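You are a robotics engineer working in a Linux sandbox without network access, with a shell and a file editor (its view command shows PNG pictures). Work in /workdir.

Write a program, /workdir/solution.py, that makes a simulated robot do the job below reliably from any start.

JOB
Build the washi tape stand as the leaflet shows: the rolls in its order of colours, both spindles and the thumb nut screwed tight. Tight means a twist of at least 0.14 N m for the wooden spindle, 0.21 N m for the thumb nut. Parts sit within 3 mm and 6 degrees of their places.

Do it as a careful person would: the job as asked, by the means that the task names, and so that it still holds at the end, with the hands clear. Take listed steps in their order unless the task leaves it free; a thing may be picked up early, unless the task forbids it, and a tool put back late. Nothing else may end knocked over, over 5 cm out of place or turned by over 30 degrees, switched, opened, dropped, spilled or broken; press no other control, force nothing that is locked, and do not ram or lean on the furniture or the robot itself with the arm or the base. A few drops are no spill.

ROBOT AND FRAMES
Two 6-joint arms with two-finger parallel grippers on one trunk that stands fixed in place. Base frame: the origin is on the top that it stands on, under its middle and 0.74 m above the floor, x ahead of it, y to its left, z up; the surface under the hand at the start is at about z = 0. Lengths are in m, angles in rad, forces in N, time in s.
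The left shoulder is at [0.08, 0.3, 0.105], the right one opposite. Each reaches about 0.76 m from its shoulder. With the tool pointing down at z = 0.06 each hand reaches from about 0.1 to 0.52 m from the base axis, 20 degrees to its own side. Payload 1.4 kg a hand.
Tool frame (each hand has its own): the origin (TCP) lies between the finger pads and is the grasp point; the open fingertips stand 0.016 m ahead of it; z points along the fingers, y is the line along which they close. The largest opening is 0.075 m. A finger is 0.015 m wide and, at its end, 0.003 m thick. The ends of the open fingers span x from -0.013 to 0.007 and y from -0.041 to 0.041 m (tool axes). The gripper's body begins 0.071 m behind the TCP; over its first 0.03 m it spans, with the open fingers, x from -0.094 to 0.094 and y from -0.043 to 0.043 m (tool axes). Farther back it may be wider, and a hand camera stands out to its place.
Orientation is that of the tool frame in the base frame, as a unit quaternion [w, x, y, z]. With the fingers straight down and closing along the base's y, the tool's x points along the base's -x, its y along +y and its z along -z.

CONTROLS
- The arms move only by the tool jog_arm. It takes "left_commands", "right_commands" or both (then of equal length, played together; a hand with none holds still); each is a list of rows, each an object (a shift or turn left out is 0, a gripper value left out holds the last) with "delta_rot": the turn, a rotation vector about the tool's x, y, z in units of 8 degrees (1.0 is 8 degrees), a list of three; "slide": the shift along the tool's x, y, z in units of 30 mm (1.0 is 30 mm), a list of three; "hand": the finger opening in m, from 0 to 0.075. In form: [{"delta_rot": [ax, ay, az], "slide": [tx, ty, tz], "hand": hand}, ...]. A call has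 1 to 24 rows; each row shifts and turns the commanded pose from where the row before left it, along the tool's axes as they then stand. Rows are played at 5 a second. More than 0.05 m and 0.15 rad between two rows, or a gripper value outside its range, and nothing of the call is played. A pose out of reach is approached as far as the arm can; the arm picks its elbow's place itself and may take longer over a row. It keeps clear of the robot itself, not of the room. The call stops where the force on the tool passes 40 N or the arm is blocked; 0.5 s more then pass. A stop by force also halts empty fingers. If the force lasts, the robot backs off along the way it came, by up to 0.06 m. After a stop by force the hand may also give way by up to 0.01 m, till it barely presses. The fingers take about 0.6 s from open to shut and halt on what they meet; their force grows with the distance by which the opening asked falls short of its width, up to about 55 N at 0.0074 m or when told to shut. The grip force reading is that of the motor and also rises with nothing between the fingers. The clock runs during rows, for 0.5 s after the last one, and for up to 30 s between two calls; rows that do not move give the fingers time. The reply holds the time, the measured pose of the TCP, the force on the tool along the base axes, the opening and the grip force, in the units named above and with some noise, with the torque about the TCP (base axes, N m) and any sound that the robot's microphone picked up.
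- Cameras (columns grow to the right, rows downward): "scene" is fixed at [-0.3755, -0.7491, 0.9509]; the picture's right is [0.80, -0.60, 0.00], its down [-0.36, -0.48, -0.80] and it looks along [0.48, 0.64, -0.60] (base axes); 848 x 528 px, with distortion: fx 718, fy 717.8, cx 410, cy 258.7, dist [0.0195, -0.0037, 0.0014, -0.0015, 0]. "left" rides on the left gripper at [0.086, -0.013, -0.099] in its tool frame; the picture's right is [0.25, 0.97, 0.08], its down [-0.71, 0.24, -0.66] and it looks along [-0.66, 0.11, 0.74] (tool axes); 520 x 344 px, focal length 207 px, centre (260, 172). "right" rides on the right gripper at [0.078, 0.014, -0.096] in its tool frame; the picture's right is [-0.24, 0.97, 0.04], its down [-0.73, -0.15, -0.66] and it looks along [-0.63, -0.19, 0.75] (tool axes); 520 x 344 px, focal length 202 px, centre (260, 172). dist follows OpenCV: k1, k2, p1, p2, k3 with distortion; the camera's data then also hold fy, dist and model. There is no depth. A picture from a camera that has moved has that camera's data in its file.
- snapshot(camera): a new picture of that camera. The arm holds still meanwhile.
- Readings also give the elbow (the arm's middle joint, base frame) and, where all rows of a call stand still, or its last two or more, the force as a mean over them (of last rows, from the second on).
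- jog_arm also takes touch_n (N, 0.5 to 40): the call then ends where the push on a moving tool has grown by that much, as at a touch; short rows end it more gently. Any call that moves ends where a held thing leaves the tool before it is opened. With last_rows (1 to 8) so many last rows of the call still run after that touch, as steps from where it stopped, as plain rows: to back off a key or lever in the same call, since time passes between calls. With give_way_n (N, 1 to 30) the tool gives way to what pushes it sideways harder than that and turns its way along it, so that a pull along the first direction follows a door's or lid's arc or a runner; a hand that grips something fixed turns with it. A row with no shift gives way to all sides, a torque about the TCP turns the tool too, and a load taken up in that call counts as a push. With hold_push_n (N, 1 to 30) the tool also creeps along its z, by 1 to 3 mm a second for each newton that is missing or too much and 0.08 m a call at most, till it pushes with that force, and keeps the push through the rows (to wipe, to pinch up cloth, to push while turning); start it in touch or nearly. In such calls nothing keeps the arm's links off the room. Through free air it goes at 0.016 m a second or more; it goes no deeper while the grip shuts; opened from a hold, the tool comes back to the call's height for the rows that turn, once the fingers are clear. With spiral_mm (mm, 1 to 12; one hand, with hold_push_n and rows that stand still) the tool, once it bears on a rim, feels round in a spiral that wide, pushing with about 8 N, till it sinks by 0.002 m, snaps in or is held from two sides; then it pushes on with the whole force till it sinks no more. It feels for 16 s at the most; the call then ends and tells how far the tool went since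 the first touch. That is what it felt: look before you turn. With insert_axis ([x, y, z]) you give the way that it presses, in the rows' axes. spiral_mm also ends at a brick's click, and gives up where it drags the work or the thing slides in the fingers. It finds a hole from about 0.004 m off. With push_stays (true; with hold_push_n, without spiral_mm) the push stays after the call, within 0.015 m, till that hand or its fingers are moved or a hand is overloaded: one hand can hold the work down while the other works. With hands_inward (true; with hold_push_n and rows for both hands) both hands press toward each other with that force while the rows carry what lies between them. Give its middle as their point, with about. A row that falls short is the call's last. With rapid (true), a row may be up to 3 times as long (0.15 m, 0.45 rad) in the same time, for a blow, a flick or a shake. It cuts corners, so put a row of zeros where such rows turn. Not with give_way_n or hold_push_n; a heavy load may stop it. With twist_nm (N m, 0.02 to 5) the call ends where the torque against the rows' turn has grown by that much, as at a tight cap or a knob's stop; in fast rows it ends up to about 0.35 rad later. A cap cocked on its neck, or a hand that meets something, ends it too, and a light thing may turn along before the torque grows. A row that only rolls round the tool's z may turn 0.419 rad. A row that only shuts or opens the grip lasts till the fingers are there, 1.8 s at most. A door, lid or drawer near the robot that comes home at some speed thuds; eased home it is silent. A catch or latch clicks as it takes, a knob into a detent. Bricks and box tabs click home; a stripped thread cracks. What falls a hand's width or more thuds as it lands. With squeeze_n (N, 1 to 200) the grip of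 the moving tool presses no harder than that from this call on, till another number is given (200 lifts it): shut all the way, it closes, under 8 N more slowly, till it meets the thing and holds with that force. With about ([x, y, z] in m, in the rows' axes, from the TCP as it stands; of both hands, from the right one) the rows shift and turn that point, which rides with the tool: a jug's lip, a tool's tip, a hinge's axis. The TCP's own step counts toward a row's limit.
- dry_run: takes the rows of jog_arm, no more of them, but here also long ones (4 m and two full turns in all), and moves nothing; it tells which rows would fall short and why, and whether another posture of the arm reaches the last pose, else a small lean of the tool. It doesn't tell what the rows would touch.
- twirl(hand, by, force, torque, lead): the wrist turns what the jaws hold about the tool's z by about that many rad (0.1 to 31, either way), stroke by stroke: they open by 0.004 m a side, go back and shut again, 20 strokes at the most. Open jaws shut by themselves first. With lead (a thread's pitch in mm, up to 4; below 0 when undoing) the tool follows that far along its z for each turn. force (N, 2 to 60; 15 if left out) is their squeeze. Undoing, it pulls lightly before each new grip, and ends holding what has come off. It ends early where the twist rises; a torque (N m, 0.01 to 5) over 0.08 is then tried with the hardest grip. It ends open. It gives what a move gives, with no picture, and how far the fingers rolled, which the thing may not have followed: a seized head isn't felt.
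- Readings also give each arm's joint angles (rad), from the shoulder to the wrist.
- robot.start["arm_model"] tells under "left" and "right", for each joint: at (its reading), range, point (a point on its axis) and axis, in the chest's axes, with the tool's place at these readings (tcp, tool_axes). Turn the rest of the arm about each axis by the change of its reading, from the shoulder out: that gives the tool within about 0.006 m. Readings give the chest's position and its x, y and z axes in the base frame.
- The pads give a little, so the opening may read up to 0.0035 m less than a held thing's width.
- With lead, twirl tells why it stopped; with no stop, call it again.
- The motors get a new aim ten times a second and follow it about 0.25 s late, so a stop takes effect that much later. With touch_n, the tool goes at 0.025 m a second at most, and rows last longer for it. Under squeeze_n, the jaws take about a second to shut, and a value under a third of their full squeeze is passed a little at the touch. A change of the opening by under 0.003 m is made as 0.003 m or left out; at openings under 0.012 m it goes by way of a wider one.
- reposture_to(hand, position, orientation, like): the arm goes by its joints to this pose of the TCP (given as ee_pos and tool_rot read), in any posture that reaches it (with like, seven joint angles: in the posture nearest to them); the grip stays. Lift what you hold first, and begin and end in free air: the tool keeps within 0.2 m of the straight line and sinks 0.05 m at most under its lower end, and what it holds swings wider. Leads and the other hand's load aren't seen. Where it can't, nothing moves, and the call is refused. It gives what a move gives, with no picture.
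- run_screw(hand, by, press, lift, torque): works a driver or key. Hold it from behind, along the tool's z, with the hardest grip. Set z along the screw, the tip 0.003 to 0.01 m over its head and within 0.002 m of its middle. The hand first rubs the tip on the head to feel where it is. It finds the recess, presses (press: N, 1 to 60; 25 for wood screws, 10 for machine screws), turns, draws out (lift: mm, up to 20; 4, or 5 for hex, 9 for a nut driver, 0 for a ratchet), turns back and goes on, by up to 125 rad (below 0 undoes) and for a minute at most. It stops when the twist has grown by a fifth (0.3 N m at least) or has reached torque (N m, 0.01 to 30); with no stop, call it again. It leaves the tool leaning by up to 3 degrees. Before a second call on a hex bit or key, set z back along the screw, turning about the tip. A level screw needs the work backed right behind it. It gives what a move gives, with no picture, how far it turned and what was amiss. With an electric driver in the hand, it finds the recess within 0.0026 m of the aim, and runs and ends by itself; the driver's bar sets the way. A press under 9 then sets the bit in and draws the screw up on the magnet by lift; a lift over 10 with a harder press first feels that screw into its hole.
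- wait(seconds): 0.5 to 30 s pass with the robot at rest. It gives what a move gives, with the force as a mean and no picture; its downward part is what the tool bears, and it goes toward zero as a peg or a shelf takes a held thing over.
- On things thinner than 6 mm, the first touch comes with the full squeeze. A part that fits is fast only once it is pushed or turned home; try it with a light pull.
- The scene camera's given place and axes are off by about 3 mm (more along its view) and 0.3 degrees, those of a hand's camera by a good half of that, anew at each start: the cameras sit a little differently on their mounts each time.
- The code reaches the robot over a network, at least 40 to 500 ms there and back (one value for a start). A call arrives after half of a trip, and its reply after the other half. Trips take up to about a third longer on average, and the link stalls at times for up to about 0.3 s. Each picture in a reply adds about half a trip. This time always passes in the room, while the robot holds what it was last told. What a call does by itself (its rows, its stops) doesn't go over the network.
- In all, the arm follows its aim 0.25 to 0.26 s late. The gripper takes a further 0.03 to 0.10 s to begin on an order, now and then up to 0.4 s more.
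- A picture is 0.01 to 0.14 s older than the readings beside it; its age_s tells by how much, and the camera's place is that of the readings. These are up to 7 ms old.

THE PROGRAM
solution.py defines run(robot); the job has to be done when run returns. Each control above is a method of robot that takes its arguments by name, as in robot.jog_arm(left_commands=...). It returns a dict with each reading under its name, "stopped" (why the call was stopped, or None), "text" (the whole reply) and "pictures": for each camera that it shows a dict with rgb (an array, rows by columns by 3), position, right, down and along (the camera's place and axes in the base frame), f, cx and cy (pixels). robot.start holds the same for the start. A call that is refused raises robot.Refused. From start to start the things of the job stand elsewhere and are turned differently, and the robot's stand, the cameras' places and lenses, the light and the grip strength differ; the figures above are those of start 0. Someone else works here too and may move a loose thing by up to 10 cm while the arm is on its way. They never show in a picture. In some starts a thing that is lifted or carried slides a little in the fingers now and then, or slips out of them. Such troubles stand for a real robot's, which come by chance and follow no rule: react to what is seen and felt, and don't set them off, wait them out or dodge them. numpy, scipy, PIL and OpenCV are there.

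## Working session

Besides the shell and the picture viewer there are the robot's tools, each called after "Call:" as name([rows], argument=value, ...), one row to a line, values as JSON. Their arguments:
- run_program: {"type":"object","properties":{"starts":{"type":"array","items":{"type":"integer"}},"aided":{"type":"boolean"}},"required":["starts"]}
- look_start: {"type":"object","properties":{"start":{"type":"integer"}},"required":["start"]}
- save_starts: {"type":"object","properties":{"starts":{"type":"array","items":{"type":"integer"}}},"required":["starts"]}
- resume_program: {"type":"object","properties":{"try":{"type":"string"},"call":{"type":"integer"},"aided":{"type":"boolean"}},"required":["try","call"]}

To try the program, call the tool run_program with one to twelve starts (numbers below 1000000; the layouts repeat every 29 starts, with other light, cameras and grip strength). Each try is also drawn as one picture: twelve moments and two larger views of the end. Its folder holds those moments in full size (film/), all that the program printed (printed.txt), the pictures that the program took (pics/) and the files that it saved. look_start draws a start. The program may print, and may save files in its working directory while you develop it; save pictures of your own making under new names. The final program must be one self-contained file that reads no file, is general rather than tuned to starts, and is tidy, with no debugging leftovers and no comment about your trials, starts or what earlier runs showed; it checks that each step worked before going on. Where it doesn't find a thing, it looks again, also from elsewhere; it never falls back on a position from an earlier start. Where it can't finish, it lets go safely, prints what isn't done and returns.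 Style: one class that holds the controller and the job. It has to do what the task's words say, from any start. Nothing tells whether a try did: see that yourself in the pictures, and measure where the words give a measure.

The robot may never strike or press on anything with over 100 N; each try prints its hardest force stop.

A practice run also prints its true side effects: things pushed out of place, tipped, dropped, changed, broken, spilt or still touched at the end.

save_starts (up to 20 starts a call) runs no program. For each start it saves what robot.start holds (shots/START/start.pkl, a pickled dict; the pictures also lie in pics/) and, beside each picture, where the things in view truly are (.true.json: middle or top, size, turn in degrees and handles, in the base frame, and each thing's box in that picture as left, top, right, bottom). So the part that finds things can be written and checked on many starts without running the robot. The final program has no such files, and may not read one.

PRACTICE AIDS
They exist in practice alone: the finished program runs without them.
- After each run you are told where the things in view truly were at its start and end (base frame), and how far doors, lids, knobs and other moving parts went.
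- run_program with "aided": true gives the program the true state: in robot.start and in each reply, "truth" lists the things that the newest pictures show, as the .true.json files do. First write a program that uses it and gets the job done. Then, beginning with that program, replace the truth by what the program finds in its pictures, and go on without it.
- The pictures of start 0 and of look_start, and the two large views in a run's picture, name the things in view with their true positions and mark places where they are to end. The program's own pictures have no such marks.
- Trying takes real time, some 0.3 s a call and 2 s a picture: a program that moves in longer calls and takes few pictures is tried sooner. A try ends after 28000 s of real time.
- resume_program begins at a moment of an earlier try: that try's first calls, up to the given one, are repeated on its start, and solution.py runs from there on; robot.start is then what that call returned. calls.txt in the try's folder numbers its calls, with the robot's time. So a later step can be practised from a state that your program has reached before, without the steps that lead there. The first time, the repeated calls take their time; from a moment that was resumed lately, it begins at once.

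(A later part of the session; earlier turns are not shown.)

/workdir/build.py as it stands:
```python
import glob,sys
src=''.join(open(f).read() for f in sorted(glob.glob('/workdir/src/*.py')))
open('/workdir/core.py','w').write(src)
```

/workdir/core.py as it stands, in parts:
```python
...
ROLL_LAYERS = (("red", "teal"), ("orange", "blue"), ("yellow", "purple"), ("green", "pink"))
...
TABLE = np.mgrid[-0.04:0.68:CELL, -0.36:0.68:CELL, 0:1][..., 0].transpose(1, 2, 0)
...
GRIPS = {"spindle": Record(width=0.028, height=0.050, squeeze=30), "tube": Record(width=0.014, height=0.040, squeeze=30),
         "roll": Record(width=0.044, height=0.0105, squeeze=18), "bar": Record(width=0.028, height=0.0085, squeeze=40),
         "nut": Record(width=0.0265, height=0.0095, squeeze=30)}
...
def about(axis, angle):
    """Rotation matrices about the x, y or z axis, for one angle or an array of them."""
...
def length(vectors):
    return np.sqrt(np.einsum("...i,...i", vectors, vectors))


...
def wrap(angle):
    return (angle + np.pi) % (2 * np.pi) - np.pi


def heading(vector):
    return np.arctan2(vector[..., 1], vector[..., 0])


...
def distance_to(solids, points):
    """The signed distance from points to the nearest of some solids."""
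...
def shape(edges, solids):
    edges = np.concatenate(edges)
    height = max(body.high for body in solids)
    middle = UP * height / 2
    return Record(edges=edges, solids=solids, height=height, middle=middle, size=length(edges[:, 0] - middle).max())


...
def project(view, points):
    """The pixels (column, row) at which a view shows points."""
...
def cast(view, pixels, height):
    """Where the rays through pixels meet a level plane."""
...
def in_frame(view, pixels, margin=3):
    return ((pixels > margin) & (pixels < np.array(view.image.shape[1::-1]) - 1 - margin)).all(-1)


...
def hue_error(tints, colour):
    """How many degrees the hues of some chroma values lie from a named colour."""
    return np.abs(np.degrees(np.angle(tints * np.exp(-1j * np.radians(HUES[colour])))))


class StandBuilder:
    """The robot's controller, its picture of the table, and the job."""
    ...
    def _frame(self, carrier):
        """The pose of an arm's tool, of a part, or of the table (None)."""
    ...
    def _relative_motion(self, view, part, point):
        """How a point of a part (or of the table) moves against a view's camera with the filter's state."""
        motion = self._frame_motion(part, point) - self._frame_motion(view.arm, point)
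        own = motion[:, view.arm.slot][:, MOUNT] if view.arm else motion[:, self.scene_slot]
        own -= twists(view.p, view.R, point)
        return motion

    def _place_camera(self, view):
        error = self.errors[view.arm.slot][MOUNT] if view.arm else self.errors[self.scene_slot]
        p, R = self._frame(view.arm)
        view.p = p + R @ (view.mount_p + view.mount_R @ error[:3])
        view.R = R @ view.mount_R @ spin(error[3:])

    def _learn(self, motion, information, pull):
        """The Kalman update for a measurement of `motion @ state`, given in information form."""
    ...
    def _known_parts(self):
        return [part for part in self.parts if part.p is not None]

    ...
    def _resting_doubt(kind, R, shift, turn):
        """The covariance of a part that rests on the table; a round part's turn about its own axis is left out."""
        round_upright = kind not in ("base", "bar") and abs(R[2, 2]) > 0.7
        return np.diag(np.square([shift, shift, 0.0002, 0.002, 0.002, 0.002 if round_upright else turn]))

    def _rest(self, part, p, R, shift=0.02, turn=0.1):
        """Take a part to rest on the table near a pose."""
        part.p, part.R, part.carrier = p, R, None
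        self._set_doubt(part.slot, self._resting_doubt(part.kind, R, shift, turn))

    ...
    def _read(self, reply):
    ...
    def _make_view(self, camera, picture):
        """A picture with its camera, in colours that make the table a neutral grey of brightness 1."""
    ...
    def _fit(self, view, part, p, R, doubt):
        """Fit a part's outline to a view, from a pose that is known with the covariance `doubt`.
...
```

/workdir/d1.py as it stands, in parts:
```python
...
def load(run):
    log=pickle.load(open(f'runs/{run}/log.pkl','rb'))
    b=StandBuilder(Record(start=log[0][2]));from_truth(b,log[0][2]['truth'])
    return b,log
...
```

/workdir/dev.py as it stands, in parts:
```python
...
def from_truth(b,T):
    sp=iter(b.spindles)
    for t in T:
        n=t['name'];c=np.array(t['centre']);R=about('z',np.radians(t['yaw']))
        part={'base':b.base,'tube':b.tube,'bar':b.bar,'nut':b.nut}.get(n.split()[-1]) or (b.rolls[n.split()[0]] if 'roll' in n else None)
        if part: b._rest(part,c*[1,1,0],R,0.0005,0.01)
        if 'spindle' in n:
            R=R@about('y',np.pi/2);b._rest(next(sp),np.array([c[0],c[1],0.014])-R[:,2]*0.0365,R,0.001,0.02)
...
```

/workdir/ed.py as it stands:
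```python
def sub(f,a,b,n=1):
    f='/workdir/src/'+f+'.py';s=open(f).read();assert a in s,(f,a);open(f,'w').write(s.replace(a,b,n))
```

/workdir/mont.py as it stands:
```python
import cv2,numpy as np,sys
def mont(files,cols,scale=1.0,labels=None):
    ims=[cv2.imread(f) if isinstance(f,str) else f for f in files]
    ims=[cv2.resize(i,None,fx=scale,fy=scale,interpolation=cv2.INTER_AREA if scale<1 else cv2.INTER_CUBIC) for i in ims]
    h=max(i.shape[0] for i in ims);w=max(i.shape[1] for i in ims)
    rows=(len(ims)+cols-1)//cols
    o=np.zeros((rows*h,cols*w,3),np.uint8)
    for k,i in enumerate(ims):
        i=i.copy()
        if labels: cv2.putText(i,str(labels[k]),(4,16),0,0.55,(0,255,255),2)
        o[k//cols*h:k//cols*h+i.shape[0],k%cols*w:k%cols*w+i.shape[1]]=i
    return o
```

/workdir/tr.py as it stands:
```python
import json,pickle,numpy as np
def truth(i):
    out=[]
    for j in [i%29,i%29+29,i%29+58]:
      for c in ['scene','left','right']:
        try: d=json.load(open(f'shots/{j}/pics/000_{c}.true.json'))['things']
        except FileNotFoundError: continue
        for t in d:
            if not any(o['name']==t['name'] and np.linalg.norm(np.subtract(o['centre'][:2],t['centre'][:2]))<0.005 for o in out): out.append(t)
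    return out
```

View /workdir/tmp/m1.jpg

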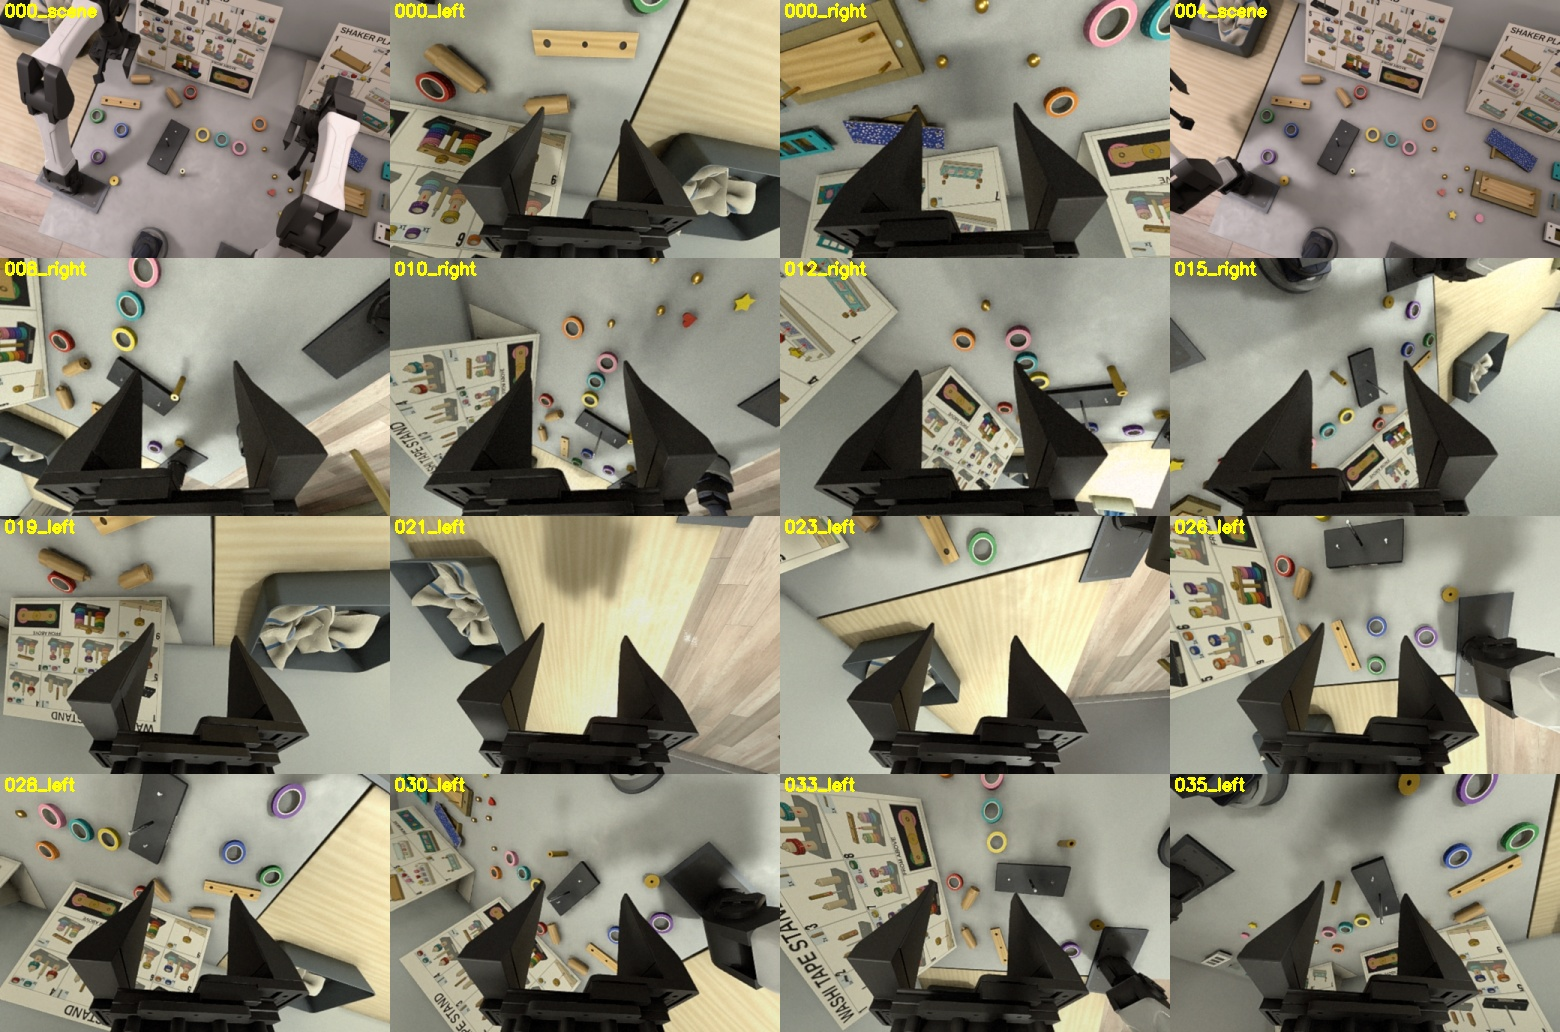

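```bash
cd /workdir && export OMP_NUM_THREADS=1 OPENBLAS_NUM_THREADS=1 && cat > src/d_find.py <<'E'

    # ---------------------------------------------------------------- finding parts

    def _patches(self, view, part):
        """The patches on the table that have a part's colour and about its size, as their middle pixel and heading."""
        brightness = view.image.max(2)
        if part.colour:
            saturation = np.abs(view.tints) / (brightness + 0.1) * (hue_error(view.tints, part.colour) < 20)
            masks = [saturation > 0.12, saturation > 0.25]
        else:
            masks = [brightness < level for level in (0.35, 0.5, 0.62, 0.75)]
        for mask in masks:
            mask = cv2.morphologyEx(np.uint8(mask), cv2.MORPH_CLOSE if part.colour else cv2.MORPH_OPEN, np.ones((3, 3)))
            for contour in cv2.findContours(mask, cv2.RETR_LIST, cv2.CHAIN_APPROX_NONE)[0]:
                if len(contour) > 24 and cv2.contourArea(contour, True) < -50:
                    (x, y), sides, angle = cv2.minAreaRect(np.float32(cast(view, contour[:, 0], 0.01)[:, :2]))
                    size = max(sides) / (2 * part.shape.size)
                    if 0.5 < size < 2.2 and (TABLE[0, 0, :2] < (x, y)).all() and (TABLE[-1, -1, :2] > (x, y)).all():
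                        yield np.array(cv2.minAreaRect(contour)[0]), np.radians(angle + 90 * (sides[1] > sides[0]))

    @staticmethod
    def _ways_to_rest(part, direction):
        """How a part may rest with its length in a direction: its orientation and the height of its middle."""
        ways = [(about("z", direction), part.shape.middle[2])]
        if part.kind in ("spindle", "tube"):
            ways += [(about("z", direction) @ about("y", way * np.pi / 2), GRIPS[part.kind].width / 2) for way in (1, -1)]
        return ways

    def _is_taken(self, point, part):
        """Whether another part is known to be at a point."""
        for other in self._known_parts():
            p, R = self._frame(other)
            local = (point - p) @ R
            if other is not part and min(distance_to(other.shape.solids, local), length(local - other.shape.middle) - 0.01) < 0.004:
                return True
        return False

    def _evidence(self, part, p, R, views):
        """How strongly some views speak for a part resting at a pose; negative where they speak against it."""
        doubt = self._resting_doubt(part.kind, R, 0.002, 0.04)
        fits = [self._fit(view, part, p, R, doubt) for view in views if self._in_sight(view, p)]
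        return sum((fit.score - 0.55) * fit.share * min(fit.extent / 50, 1) for fit in fits if fit)

    def _find(self, part, views, needed):
        """Search views for a part that rests anywhere on the table. Tells whether there was the evidence needed."""
        part.p, part.carrier = None, None
        candidates = []
        for view in views:
            for pixel, direction in self._patches(view, part):
                for R, height in self._ways_to_rest(part, direction):
                    middle = cast(view, pixel, height)
                    p = middle - R @ part.shape.middle
                    repeats = sum(length(fit.p - p) < 0.005 for _, fit, _ in candidates)
                    if repeats < 2 and not self._is_taken(middle, part):
                        fit = self._fit(view, part, p, R, self._resting_doubt(part.kind, R, 0.004, 0.12))
                        if fit and fit.score > 0.65 and fit.share > 0.6:
                            candidates.append((self._evidence(part, fit.p, fit.R, views), fit, view))
        evidence, fit, view = max(candidates, key=lambda candidate: candidate[0], default=(0, None, None))
        self.debug = candidates
        if evidence < needed:
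            return False
        self._rest(part, fit.p, fit.R, 0.05, 0.3)
        with self._recalled(view):
            self._learn(self._relative_motion(view, part, part.p), fit.information, np.zeros(6))
        self.covariance[part.slot, part.slot] += self._resting_doubt(part.kind, part.R, 0.001, 0.02)
        return True

    @contextmanager
    def _recalled(self, view):
        """For a while, take an arm to be as it was when its camera took a view."""
        arm = view.arm or self.left
        present = arm.q, arm.play
        arm.q, arm.play = view.posture or present
        yield
        arm.q, arm.play = present
E
python3 - <<'E'
from ed import sub
sub('a_head',"from types","from contextlib import contextmanager\nfrom types")
sub('c_see',"support=outline.weights @ good,","extent=outline.weights.sum(),")
sub('c_see',"            if in_frame(view, project(view, p), -40) and length(p - view.p) / view.focal[0] < 0.003:\n","            if self._in_sight(view, p):\n")
sub('c_see',"    def _study(",'''    @staticmethod
    def _in_sight(view, p):
        return in_frame(view, project(view, p), -40) and length(p - view.p) / view.focal[0] < 0.003

    def _study(''')
sub('c_see',"""        tolerance = 22 if part.colour in ("green", "teal", "blue", "purple", "brass") else 14
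        return hue_error(tints.mean(), part.colour) < tolerance and low < saturation < high""",
"""        rivals = [hue_error(tints.mean(), colour) for layer in ROLL_LAYERS for colour in layer if part.kind == "roll"]
        return hue_error(tints.mean(), part.colour) <= min(rivals + [14 if part.colour == "wood" else 25]) and low < saturation < high""")
E
python3 build.py; cat > g3.py <<'E'
from d1 import *
from tr import truth
import glob
def tpos(i):
    T={}
    for t in truth(i):
        n=t['name'];k=n.split()[0]+' roll' if 'roll' in n else {'base':'base','tube':'brass tube','bar':'keeper bar','nut':'thumb nut','spindle':'spindle'}.get(n.split()[-1])
        if k: T.setdefault(k,[]).append(t)
    return T
def err(T,part,p,R):
    L=T.get('spindle' if part.kind=='spindle' else part.name)
    if not L: return -1,0
    m=p+R@part.shape.middle;t=min(L,key=lambda t:length(m[:2]-t['centre'][:2]))
    a=np.degrees(wrap(heading(R[:,2])-np.radians(t['yaw']))) if part.kind=='spindle' else np.degrees(wrap(2*(heading(R[:,0])-np.radians(t['yaw']))))/2 if part.kind in('bar','base') else 90*(R[2,2]<.5)
    return int(1e3*length(m[:2]-t['centre'][:2])),int(a)
def survey(run):
    log=pickle.load(open(f'{run}/log.pkl','rb'));b=StandBuilder(Record(start=log[0][2]));V=[]
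    for n,a,r in log[1:]:
        if 'time' in r: b._read(r)
        for c,p in r['pictures'].items():
            v=b._study(b._make_view(c,p));V.append(v)
            for part in b.rolls.values():
                if part.p is None: b._find(part,[v],0.2)
            v.n=len(b._known_parts())
        if len(V)==13: break
    for v in V:
        with b._recalled(v): b._place_camera(v)
    return b,V
if __name__=='__main__':
  for run in sorted(glob.glob('runs/'+sys.argv[1])):
    t=time.time();T=tpos(int(run.split('start')[1]));b,V=survey(run)
    print(run,'%.1f'%(time.time()-t),' '.join('%d:%d/%d'%(v.n,sum(x==True for x in v.seen.values()),sum(x==False for x in v.seen.values())) for v in V))
    o=[]
    for part in b.parts:
        b._find(part,V,0.3);C=[(e,*err(T,part,f.p,f.R)) for e,f,_ in b.debug]
        g=max([c for c in C if c[1]<14 and abs(c[2])<15],default=(0,0,0));f=max([c for c in C if not(c[1]<14 and abs(c[2])<15)],default=None)
        o.append('%s %.1f(%d,%d)'%(part.name[:4],*g)+(' F%.1f(%d,%d)'%f if f and f[0]>0 else ''))
    print('   ','%.1f'%(time.time()-t),' '.join(o))
E
(python3 g3.py '016_start10[0-5]' > tmp/a.txt &  python3 g3.py '016_start1[01][6-9]' > tmp/b.txt;python3 g3.py '016_start11?' >> tmp/b.txt; wait); cat tmp/a.txt tmp/b.txt
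```

```text
runs/016_start100 3.0 5:0/0 5:3/1 5:3/0 6:4/0 6:3/1 6:0/0 6:0/0 7:0/0 8:3/0 8:7/0 8:4/1 8:5/0 8:7/0
    43.3 base 3.4(4,0) red  1.2(6,0) teal 1.7(4,0) oran 0.9(4,0) blue 1.3(5,0) yell 1.8(4,0) purp 1.4(6,0) gree 1.3(6,0) pink 1.8(5,0) keep 2.0(6,0) spin 2.1(5,0) F1.5(12,-179) spin 1.9(6,0) F1.5(12,-179) bras 0.8(5,0) thum 1.3(11,0)
runs/016_start101 3.2 0:0/0 1:0/0 4:1/0 5:4/0 5:3/0 5:0/0 5:0/0 5:0/0 5:2/0 5:2/1 5:3/0 5:4/1 5:1/4
    26.6 base 0.0(0,0) red  1.2(1,0) teal 1.4(3,0) oran -0.8(8,0) blue 1.3(4,0) yell -0.2(10,0) purp 1.0(4,0) gree -0.4(3,0) pink 0.8(1,0) keep 0.5(7,0) F0.8(17,0) spin 1.3(1,0) F1.1(2,179) spin 0.7(11,1) F0.4(8,-178) bras 0.4(3,0) thum 0.4(8,0) F0.4(14,0)
runs/016_start102 2.6 1:0/0 1:1/0 1:0/0 1:0/0 3:0/0 3:0/0 5:0/0 7:2/0 7:3/0 8:5/0 8:6/0 8:3/1 8:3/0
    31.4 base 1.9(6,-1) F0.3(24,-1) red  1.1(5,0) teal 0.7(13,0) oran 1.5(12,0) blue 0.1(-1,0) yell 1.3(8,0) purp 0.8(11,0) gree 1.3(2,0) pink 2.1(7,0) keep 1.4(3,0) spin 2.1(9,0) F1.6(3,179) spin 1.0(3,0) F0.8(13,179) bras 1.3(4,0) F0.3(584,90) thum -0.5(4,0)
runs/016_start103 1.3 8:0/0 8:4/1 8:6/0 8:3/2 8:5/1 8:6/1 8:0/0 8:2/0 8:0/0 8:6/0 8:5/0 8:5/0 8:4/1
    29.4 base 3.3(4,0) red  1.4(8,0) teal 1.9(4,0) oran 2.2(4,0) blue 1.0(4,0) yell 2.0(3,0) purp 1.2(4,0) gree 1.3(6,0) pink 1.5(2,0) keep 2.0(6,1) spin 2.1(5,0) F1.3(14,-171) spin 2.0(6,0) F1.3(14,-171) bras 1.0(3,0) thum 0.5(5,0)
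runs/016_start104 2.1 5:0/0 6:2/0 6:1/0 6:2/0 6:1/0 8:2/0 8:4/0 8:2/0 8:7/0 8:0/0 8:4/0 8:4/0 8:3/0
    31.8 base 0.0(0,0) red  2.1(2,0) teal 0.7(1,0) oran 1.9(4,0) blue 0.9(1,0) yell 2.4(4,0) purp 1.2(1,0) gree 1.5(0,0) pink 2.3(3,0) keep 1.4(1,0) spin 1.9(2,0) F1.3(13,-179) spin 1.8(3,0) F1.2(13,179) bras 1.4(4,0) thum 0.9(3,0)
runs/016_start105 3.1 4:0/0 4:4/0 4:1/0 4:2/0 4:2/0 4:0/0 4:1/0 4:0/0 5:1/1 5:2/0 5:3/0 5:3/0 6:3/1
    27.5 base 0.0(0,0) red  1.6(3,0) teal 0.6(9,0) oran 0.9(4,0) blue 0.8(4,0) yell 1.0(5,0) purp 1.1(5,0) gree 1.4(4,0) pink 1.1(5,0) keep 1.6(6,0) F0.1(444,21) spin 1.4(5,0) F0.9(7,-179) spin 1.1(7,0) F0.8(12,-177) bras 0.9(5,0) thum 0.4(5,0)
runs/016_start106 3.8 1:0/0 1:0/0 5:0/0 5:4/0 5:4/1 5:2/0 5:0/0 5:0/0 5:0/0 7:4/0 7:5/0 8:6/0 8:6/1
    43.1 base 2.6(2,0) red  1.6(2,0) teal 0.8(2,0) oran 1.1(2,0) blue 1.1(0,0) yell 1.9(3,0) purp 1.3(0,0) gree 1.9(0,0) pink 1.2(4,0) keep 1.7(3,0) spin 1.9(7,0) F1.2(14,-179) spin 1.4(3,-5) F0.8(12,179) bras 1.5(1,0) thum 0.8(4,0)
runs/016_start107 1.8 5:0/0 6:0/0 7:4/0 7:5/0 7:5/0 7:3/0 7:2/0 7:0/0 7:2/0 7:6/0 8:5/0 8:5/0 8:6/0
    28.5 base 2.8(5,0) F0.4(23,0) red  1.5(3,0) teal 2.1(7,0) oran 1.5(4,0) blue 1.3(6,0) yell 1.9(6,0) purp 1.0(6,0) gree 1.6(5,0) pink 1.6(4,0) keep 1.2(4,0) spin 1.5(4,0) F1.1(10,-179) spin 1.2(4,0) F0.7(3,-178) bras 1.3(4,0) thum 0.9(3,0)
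runs/016_start108 2.6 6:0/0 6:3/0 6:3/0 6:4/1 6:3/0 6:2/0 6:0/0 6:0/0 6:0/0 6:3/1 7:3/0 7:5/0 8:4/0
    27.0 base 2.7(4,0) F0.6(16,0) red  1.2(4,0) teal 1.4(6,0) oran 1.7(2,0) blue 1.6(4,0) yell 1.4(3,0) purp 0.7(10,0) gree 1.1(4,0) pink 1.5(5,0) keep 2.1(3,0) spin 2.3(5,0) F1.6(10,179) spin 2.1(4,0) F1.4(8,-179) bras 1.7(4,0) thum 0.7(4,0)
runs/016_start109 1.6 7:0/0 7:3/1 7:1/1 7:2/1 7:6/1 7:1/1 7:3/0 8:3/2 8:2/1 8:0/0 8:2/0 8:7/0 8:5/0
    35.1 base 2.7(2,0) red  0.8(3,0) teal 0.3(4,0) oran 1.3(4,0) blue 1.3(1,0) yell 1.7(3,0) purp 1.1(3,0) gree 1.2(3,0) pink 0.4(3,0) keep 1.5(4,0) spin 2.3(2,1) F1.4(11,179) spin 1.9(3,0) F1.4(11,179) bras 0.9(5,0) thum 1.1(2,0)
runs/016_start110 1.7 5:0/0 7:2/0 7:3/0 7:5/0 7:7/0 7:3/0 8:6/0 8:2/0 8:3/0 8:0/0 8:1/0 8:7/0 8:7/0
    37.6 base 3.1(6,0) red  1.9(8,0) teal 1.8(6,0) oran 2.6(4,0) blue 2.1(7,0) yell 1.3(5,0) purp 1.0(4,0) gree 1.5(5,0) pink 1.3(6,0) keep 2.2(3,0) spin 2.0(4,0) F1.3(6,179) spin 1.7(5,0) F1.2(16,-179) bras 1.2(3,0) thum 0.1(4,0)
runs/016_start111 2.7 5:0/0 5:0/0 5:1/0 5:1/1 5:3/0 5:1/0 5:4/0 7:2/0 7:1/0 8:4/0 8:2/0 8:2/2 8:6/0
    26.0 base 0.0(0,0) red  0.5(4,0) teal 0.2(8,0) oran 1.4(4,0) blue 0.8(5,0) yell 1.0(6,0) purp 1.4(4,0) gree 1.1(7,0) pink 1.4(4,0) keep 0.7(8,-1) F0.2(575,-87) spin 1.3(9,-1) F0.8(9,-179) spin 0.9(2,0) F0.7(9,179) bras 1.2(5,0) thum 0.6(9,0)
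```

```bash
cd /workdir && export OMP_NUM_THREADS=1 OPENBLAS_NUM_THREADS=1 && python3 - <<'E'
from ed import sub
sub('c_see',"information=information, pull=pull)","information=information, pull=pull, dbg=(outline, good))")
E
python3 build.py; cat > g4.py <<'E'
from g3 import *
def crop(b,v,part,p,R,shift=0.008,S=190):
    f=b._fit(v,part,p,R,b._resting_doubt(part.kind,R,shift,0.05))
    if not f or f.share<0.6: return None
    o,g=f.dbg;c=(o.pixels.max(0)+o.pixels.min(0))/2;h=np.ptp(o.pixels,axis=0).max()/2+5;s=S/2/h
    M=np.array([[s,0,S/2-c[0]*s],[0,s,S/2-c[1]*s]])
    im=cv2.warpAffine(np.clip(np.clip(v.image[...,::-1],0,9)**0.8*170,0,255).astype(np.uint8),M,(S,S),flags=cv2.INTER_CUBIC)
    for q,k in zip(o.pixels,g): cv2.circle(im,tuple((q@M[:,:2].T+M[:,2]).round().astype(int)),1,(0,255,0) if k else (0,0,255),-1)
    cv2.putText(im,'%.2f %.2f %d'%(f.score,o.weights@g/o.weights.sum(),f.extent),(2,12),0,0.45,(0,255,255),1);return im
if __name__=='__main__':
  ims=[]
  for st,names in ((101,['red roll','purple roll','pink roll','yellow roll']),(102,['blue roll','green roll','teal roll','orange roll']),(104,['base']),(111,['base']),(110,['thumb nut']),(109,['pink roll','teal roll']),(105,['brass tube'])):
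    b,V=survey(f'runs/016_start{st}');c=StandBuilder(b.robot);from_truth(c,truth(st))
    for n in names:
        t=[p for p in c.parts if p.name==n][0];part=[p for p in b.parts if p.name==n][0]
        for v in (V[:1] if len(names)==4 else V):
            if b._in_sight(v,t.p):
                im=crop(b,v,part,t.p,t.R)
                if im is not None: ims.append(im)
  cv2.imwrite('tmp/m1.jpg',mont(ims,8))
E
python3 g4.py
```

```text
Traceback (most recent call last):
  File "/workdir/g4.py", line 17, in <module>
    if b._in_sight(v,t.p):
       ~~~~~~~~~~~^^^^^^^
  File "/workdir/core.py", line 744, in _in_sight
    return in_frame(view, project(view, p), -40) and length(p - view.p) / view.focal[0] < 0.003
                          ~~~~~~~^^^^^^^^^
  File "/workdir/core.py", line 235, in project
    local = (points - view.p) @ view.R
             ~~~~~~~^~~~~~~~
TypeError: unsupported operand type(s) for -: 'NoneType' and 'float'
```

View /workdir/tmp/m1.jpg

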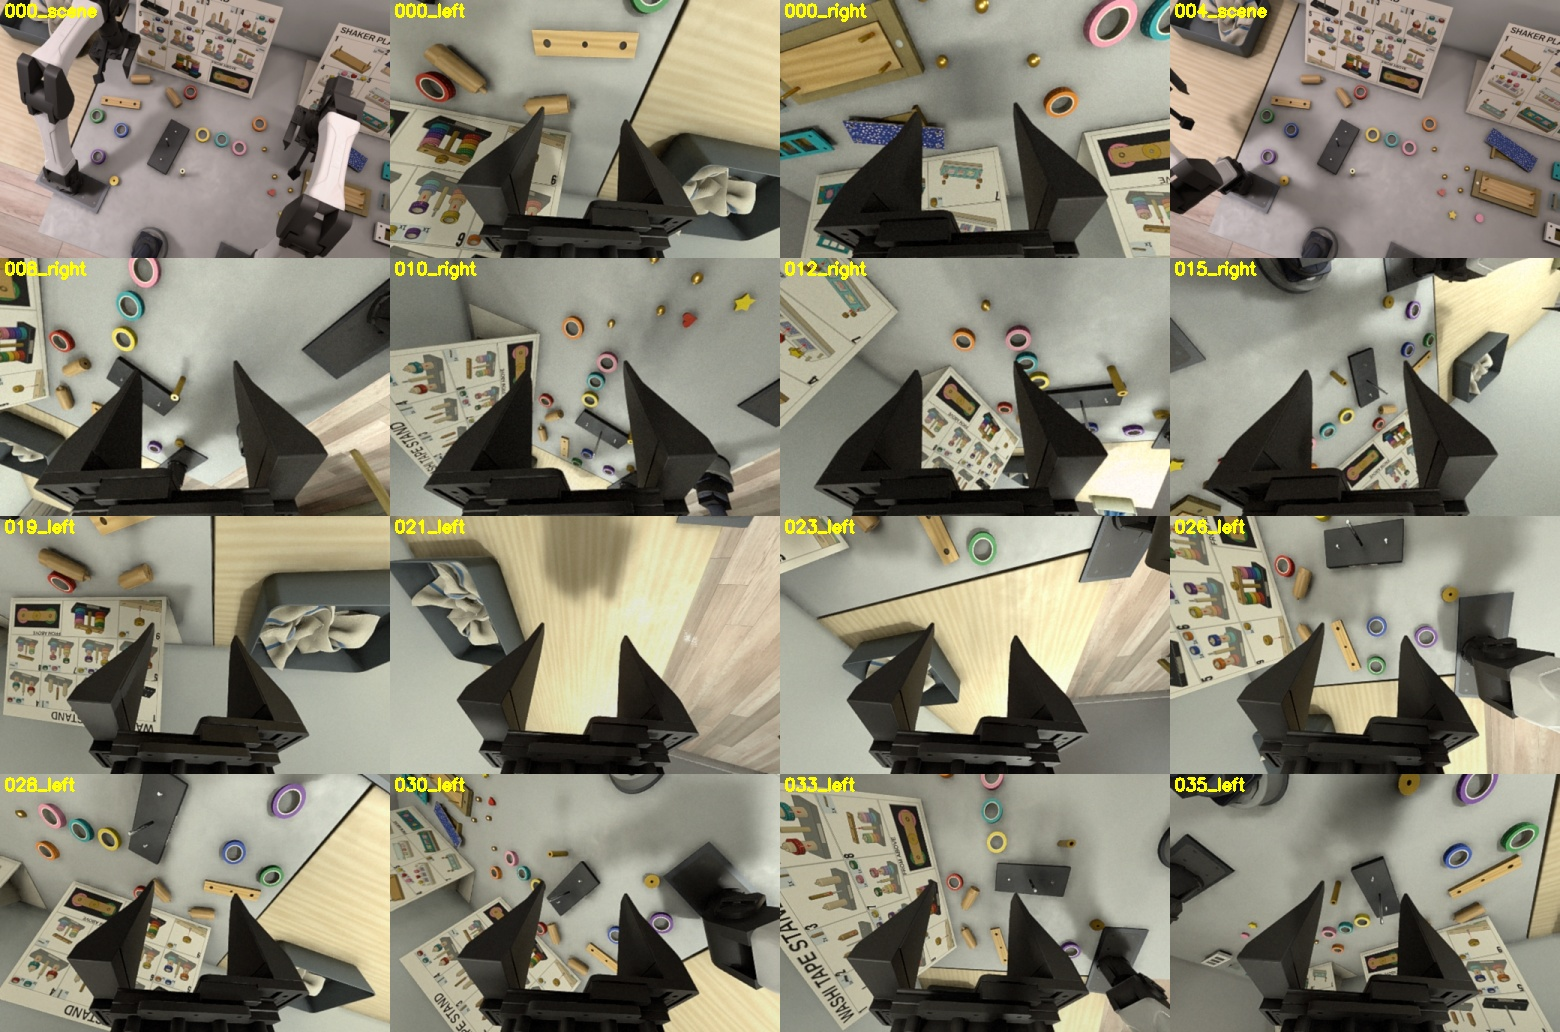

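```bash
cd /workdir && export OMP_NUM_THREADS=1 OPENBLAS_NUM_THREADS=1 && cat > mktruth.py <<'E'
import json,pickle,glob,numpy as np
D={k:[] for k in range(29)}
def add(k,d):
    for t in d:
        if not any(o['name']==t['name'] and (np.linalg.norm(np.subtract(o['centre'][:2],t['centre'][:2]))<0.005) for o in D[k]): D[k].append(t)
for f in sorted(glob.glob('shots/*/pics/*.true.json')): add(int(f.split('/')[1])%29,json.load(open(f))['things'])
for f in glob.glob('runs/016*/log.pkl'):
    for n,a,r in pickle.load(open(f,'rb')): add(int(f.split('start')[1].split('/')[0])%29,r.get('truth') or [])
pickle.dump(D,open('tmp/truth.pkl','wb'))
for k in D:
    n=[t['name'] for t in D[k]];print(k,sum(any(w in x for w in('roll','spindle','tube','bar','nut','stand base')) for x in n),[(t['centre'][:2],t['yaw']) for t in D[k] if 'leaflet' in t['name']],end=' | ')
print(set(t['name'] for k in D for t in D[k]))
E
python3 mktruth.py; cat > tr.py <<'E'
import pickle
D=pickle.load(open('/workdir/tmp/truth.pkl','rb'))
def truth(i): return D[i%29]
E
python3 g4.py
```

```text
0 14 [] | 1 14 [] | 2 14 [] | 3 14 [] | 4 14 [] | 5 14 [] | 6 14 [] | 7 14 [] | 8 14 [([0.571, -0.3], -94.0)] | 9 14 [] | 10 14 [] | 11 13 [] | 12 14 [] | 13 14 [([0.612, 0.101], -84.0)] | 14 14 [([0.614, 0.165], -86.0)] | 15 14 [([0.625, 0.274], -91.0)] | 16 14 [([0.639, 0.022], -94.0)] | 17 14 [([0.581, 0.24], -88.0)] | 18 14 [([0.642, 0.073], -95.0)] | 19 14 [([0.557, 0.155], -96.0)] | 20 14 [([0.603, 0.069], -91.0)] | 21 14 [] | 22 14 [([0.632, 0.127], -87.0)] | 23 14 [([0.583, 0.071], -92.0)] | 24 14 [([0.591, 0.404], -85.0)] | 25 14 [] | 26 14 [] | 27 13 [] | 28 13 [([0.556, -0.328], -94.0)] | {'teal dotty washi roll', 'red dotty washi roll', 'orange dotty washi roll', 'teal front frame', 'starry backing board',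 'brass tube', 'pink dotty washi roll', 'pink disc charm', 'yellow dotty washi roll', 'wooden spindle', 'shaker plaque leaflet', 'clear pane', 'washi stand leaflet', 'brass press cap', 'thumb nut', 'keeper bar', 'purple dotty washi roll', 'yellow star charm', 'plaque back', 'blue dotty washi roll', 'iron stand base', 'red heart charm', 'thick spacer frame', 'green dotty washi roll'}
```

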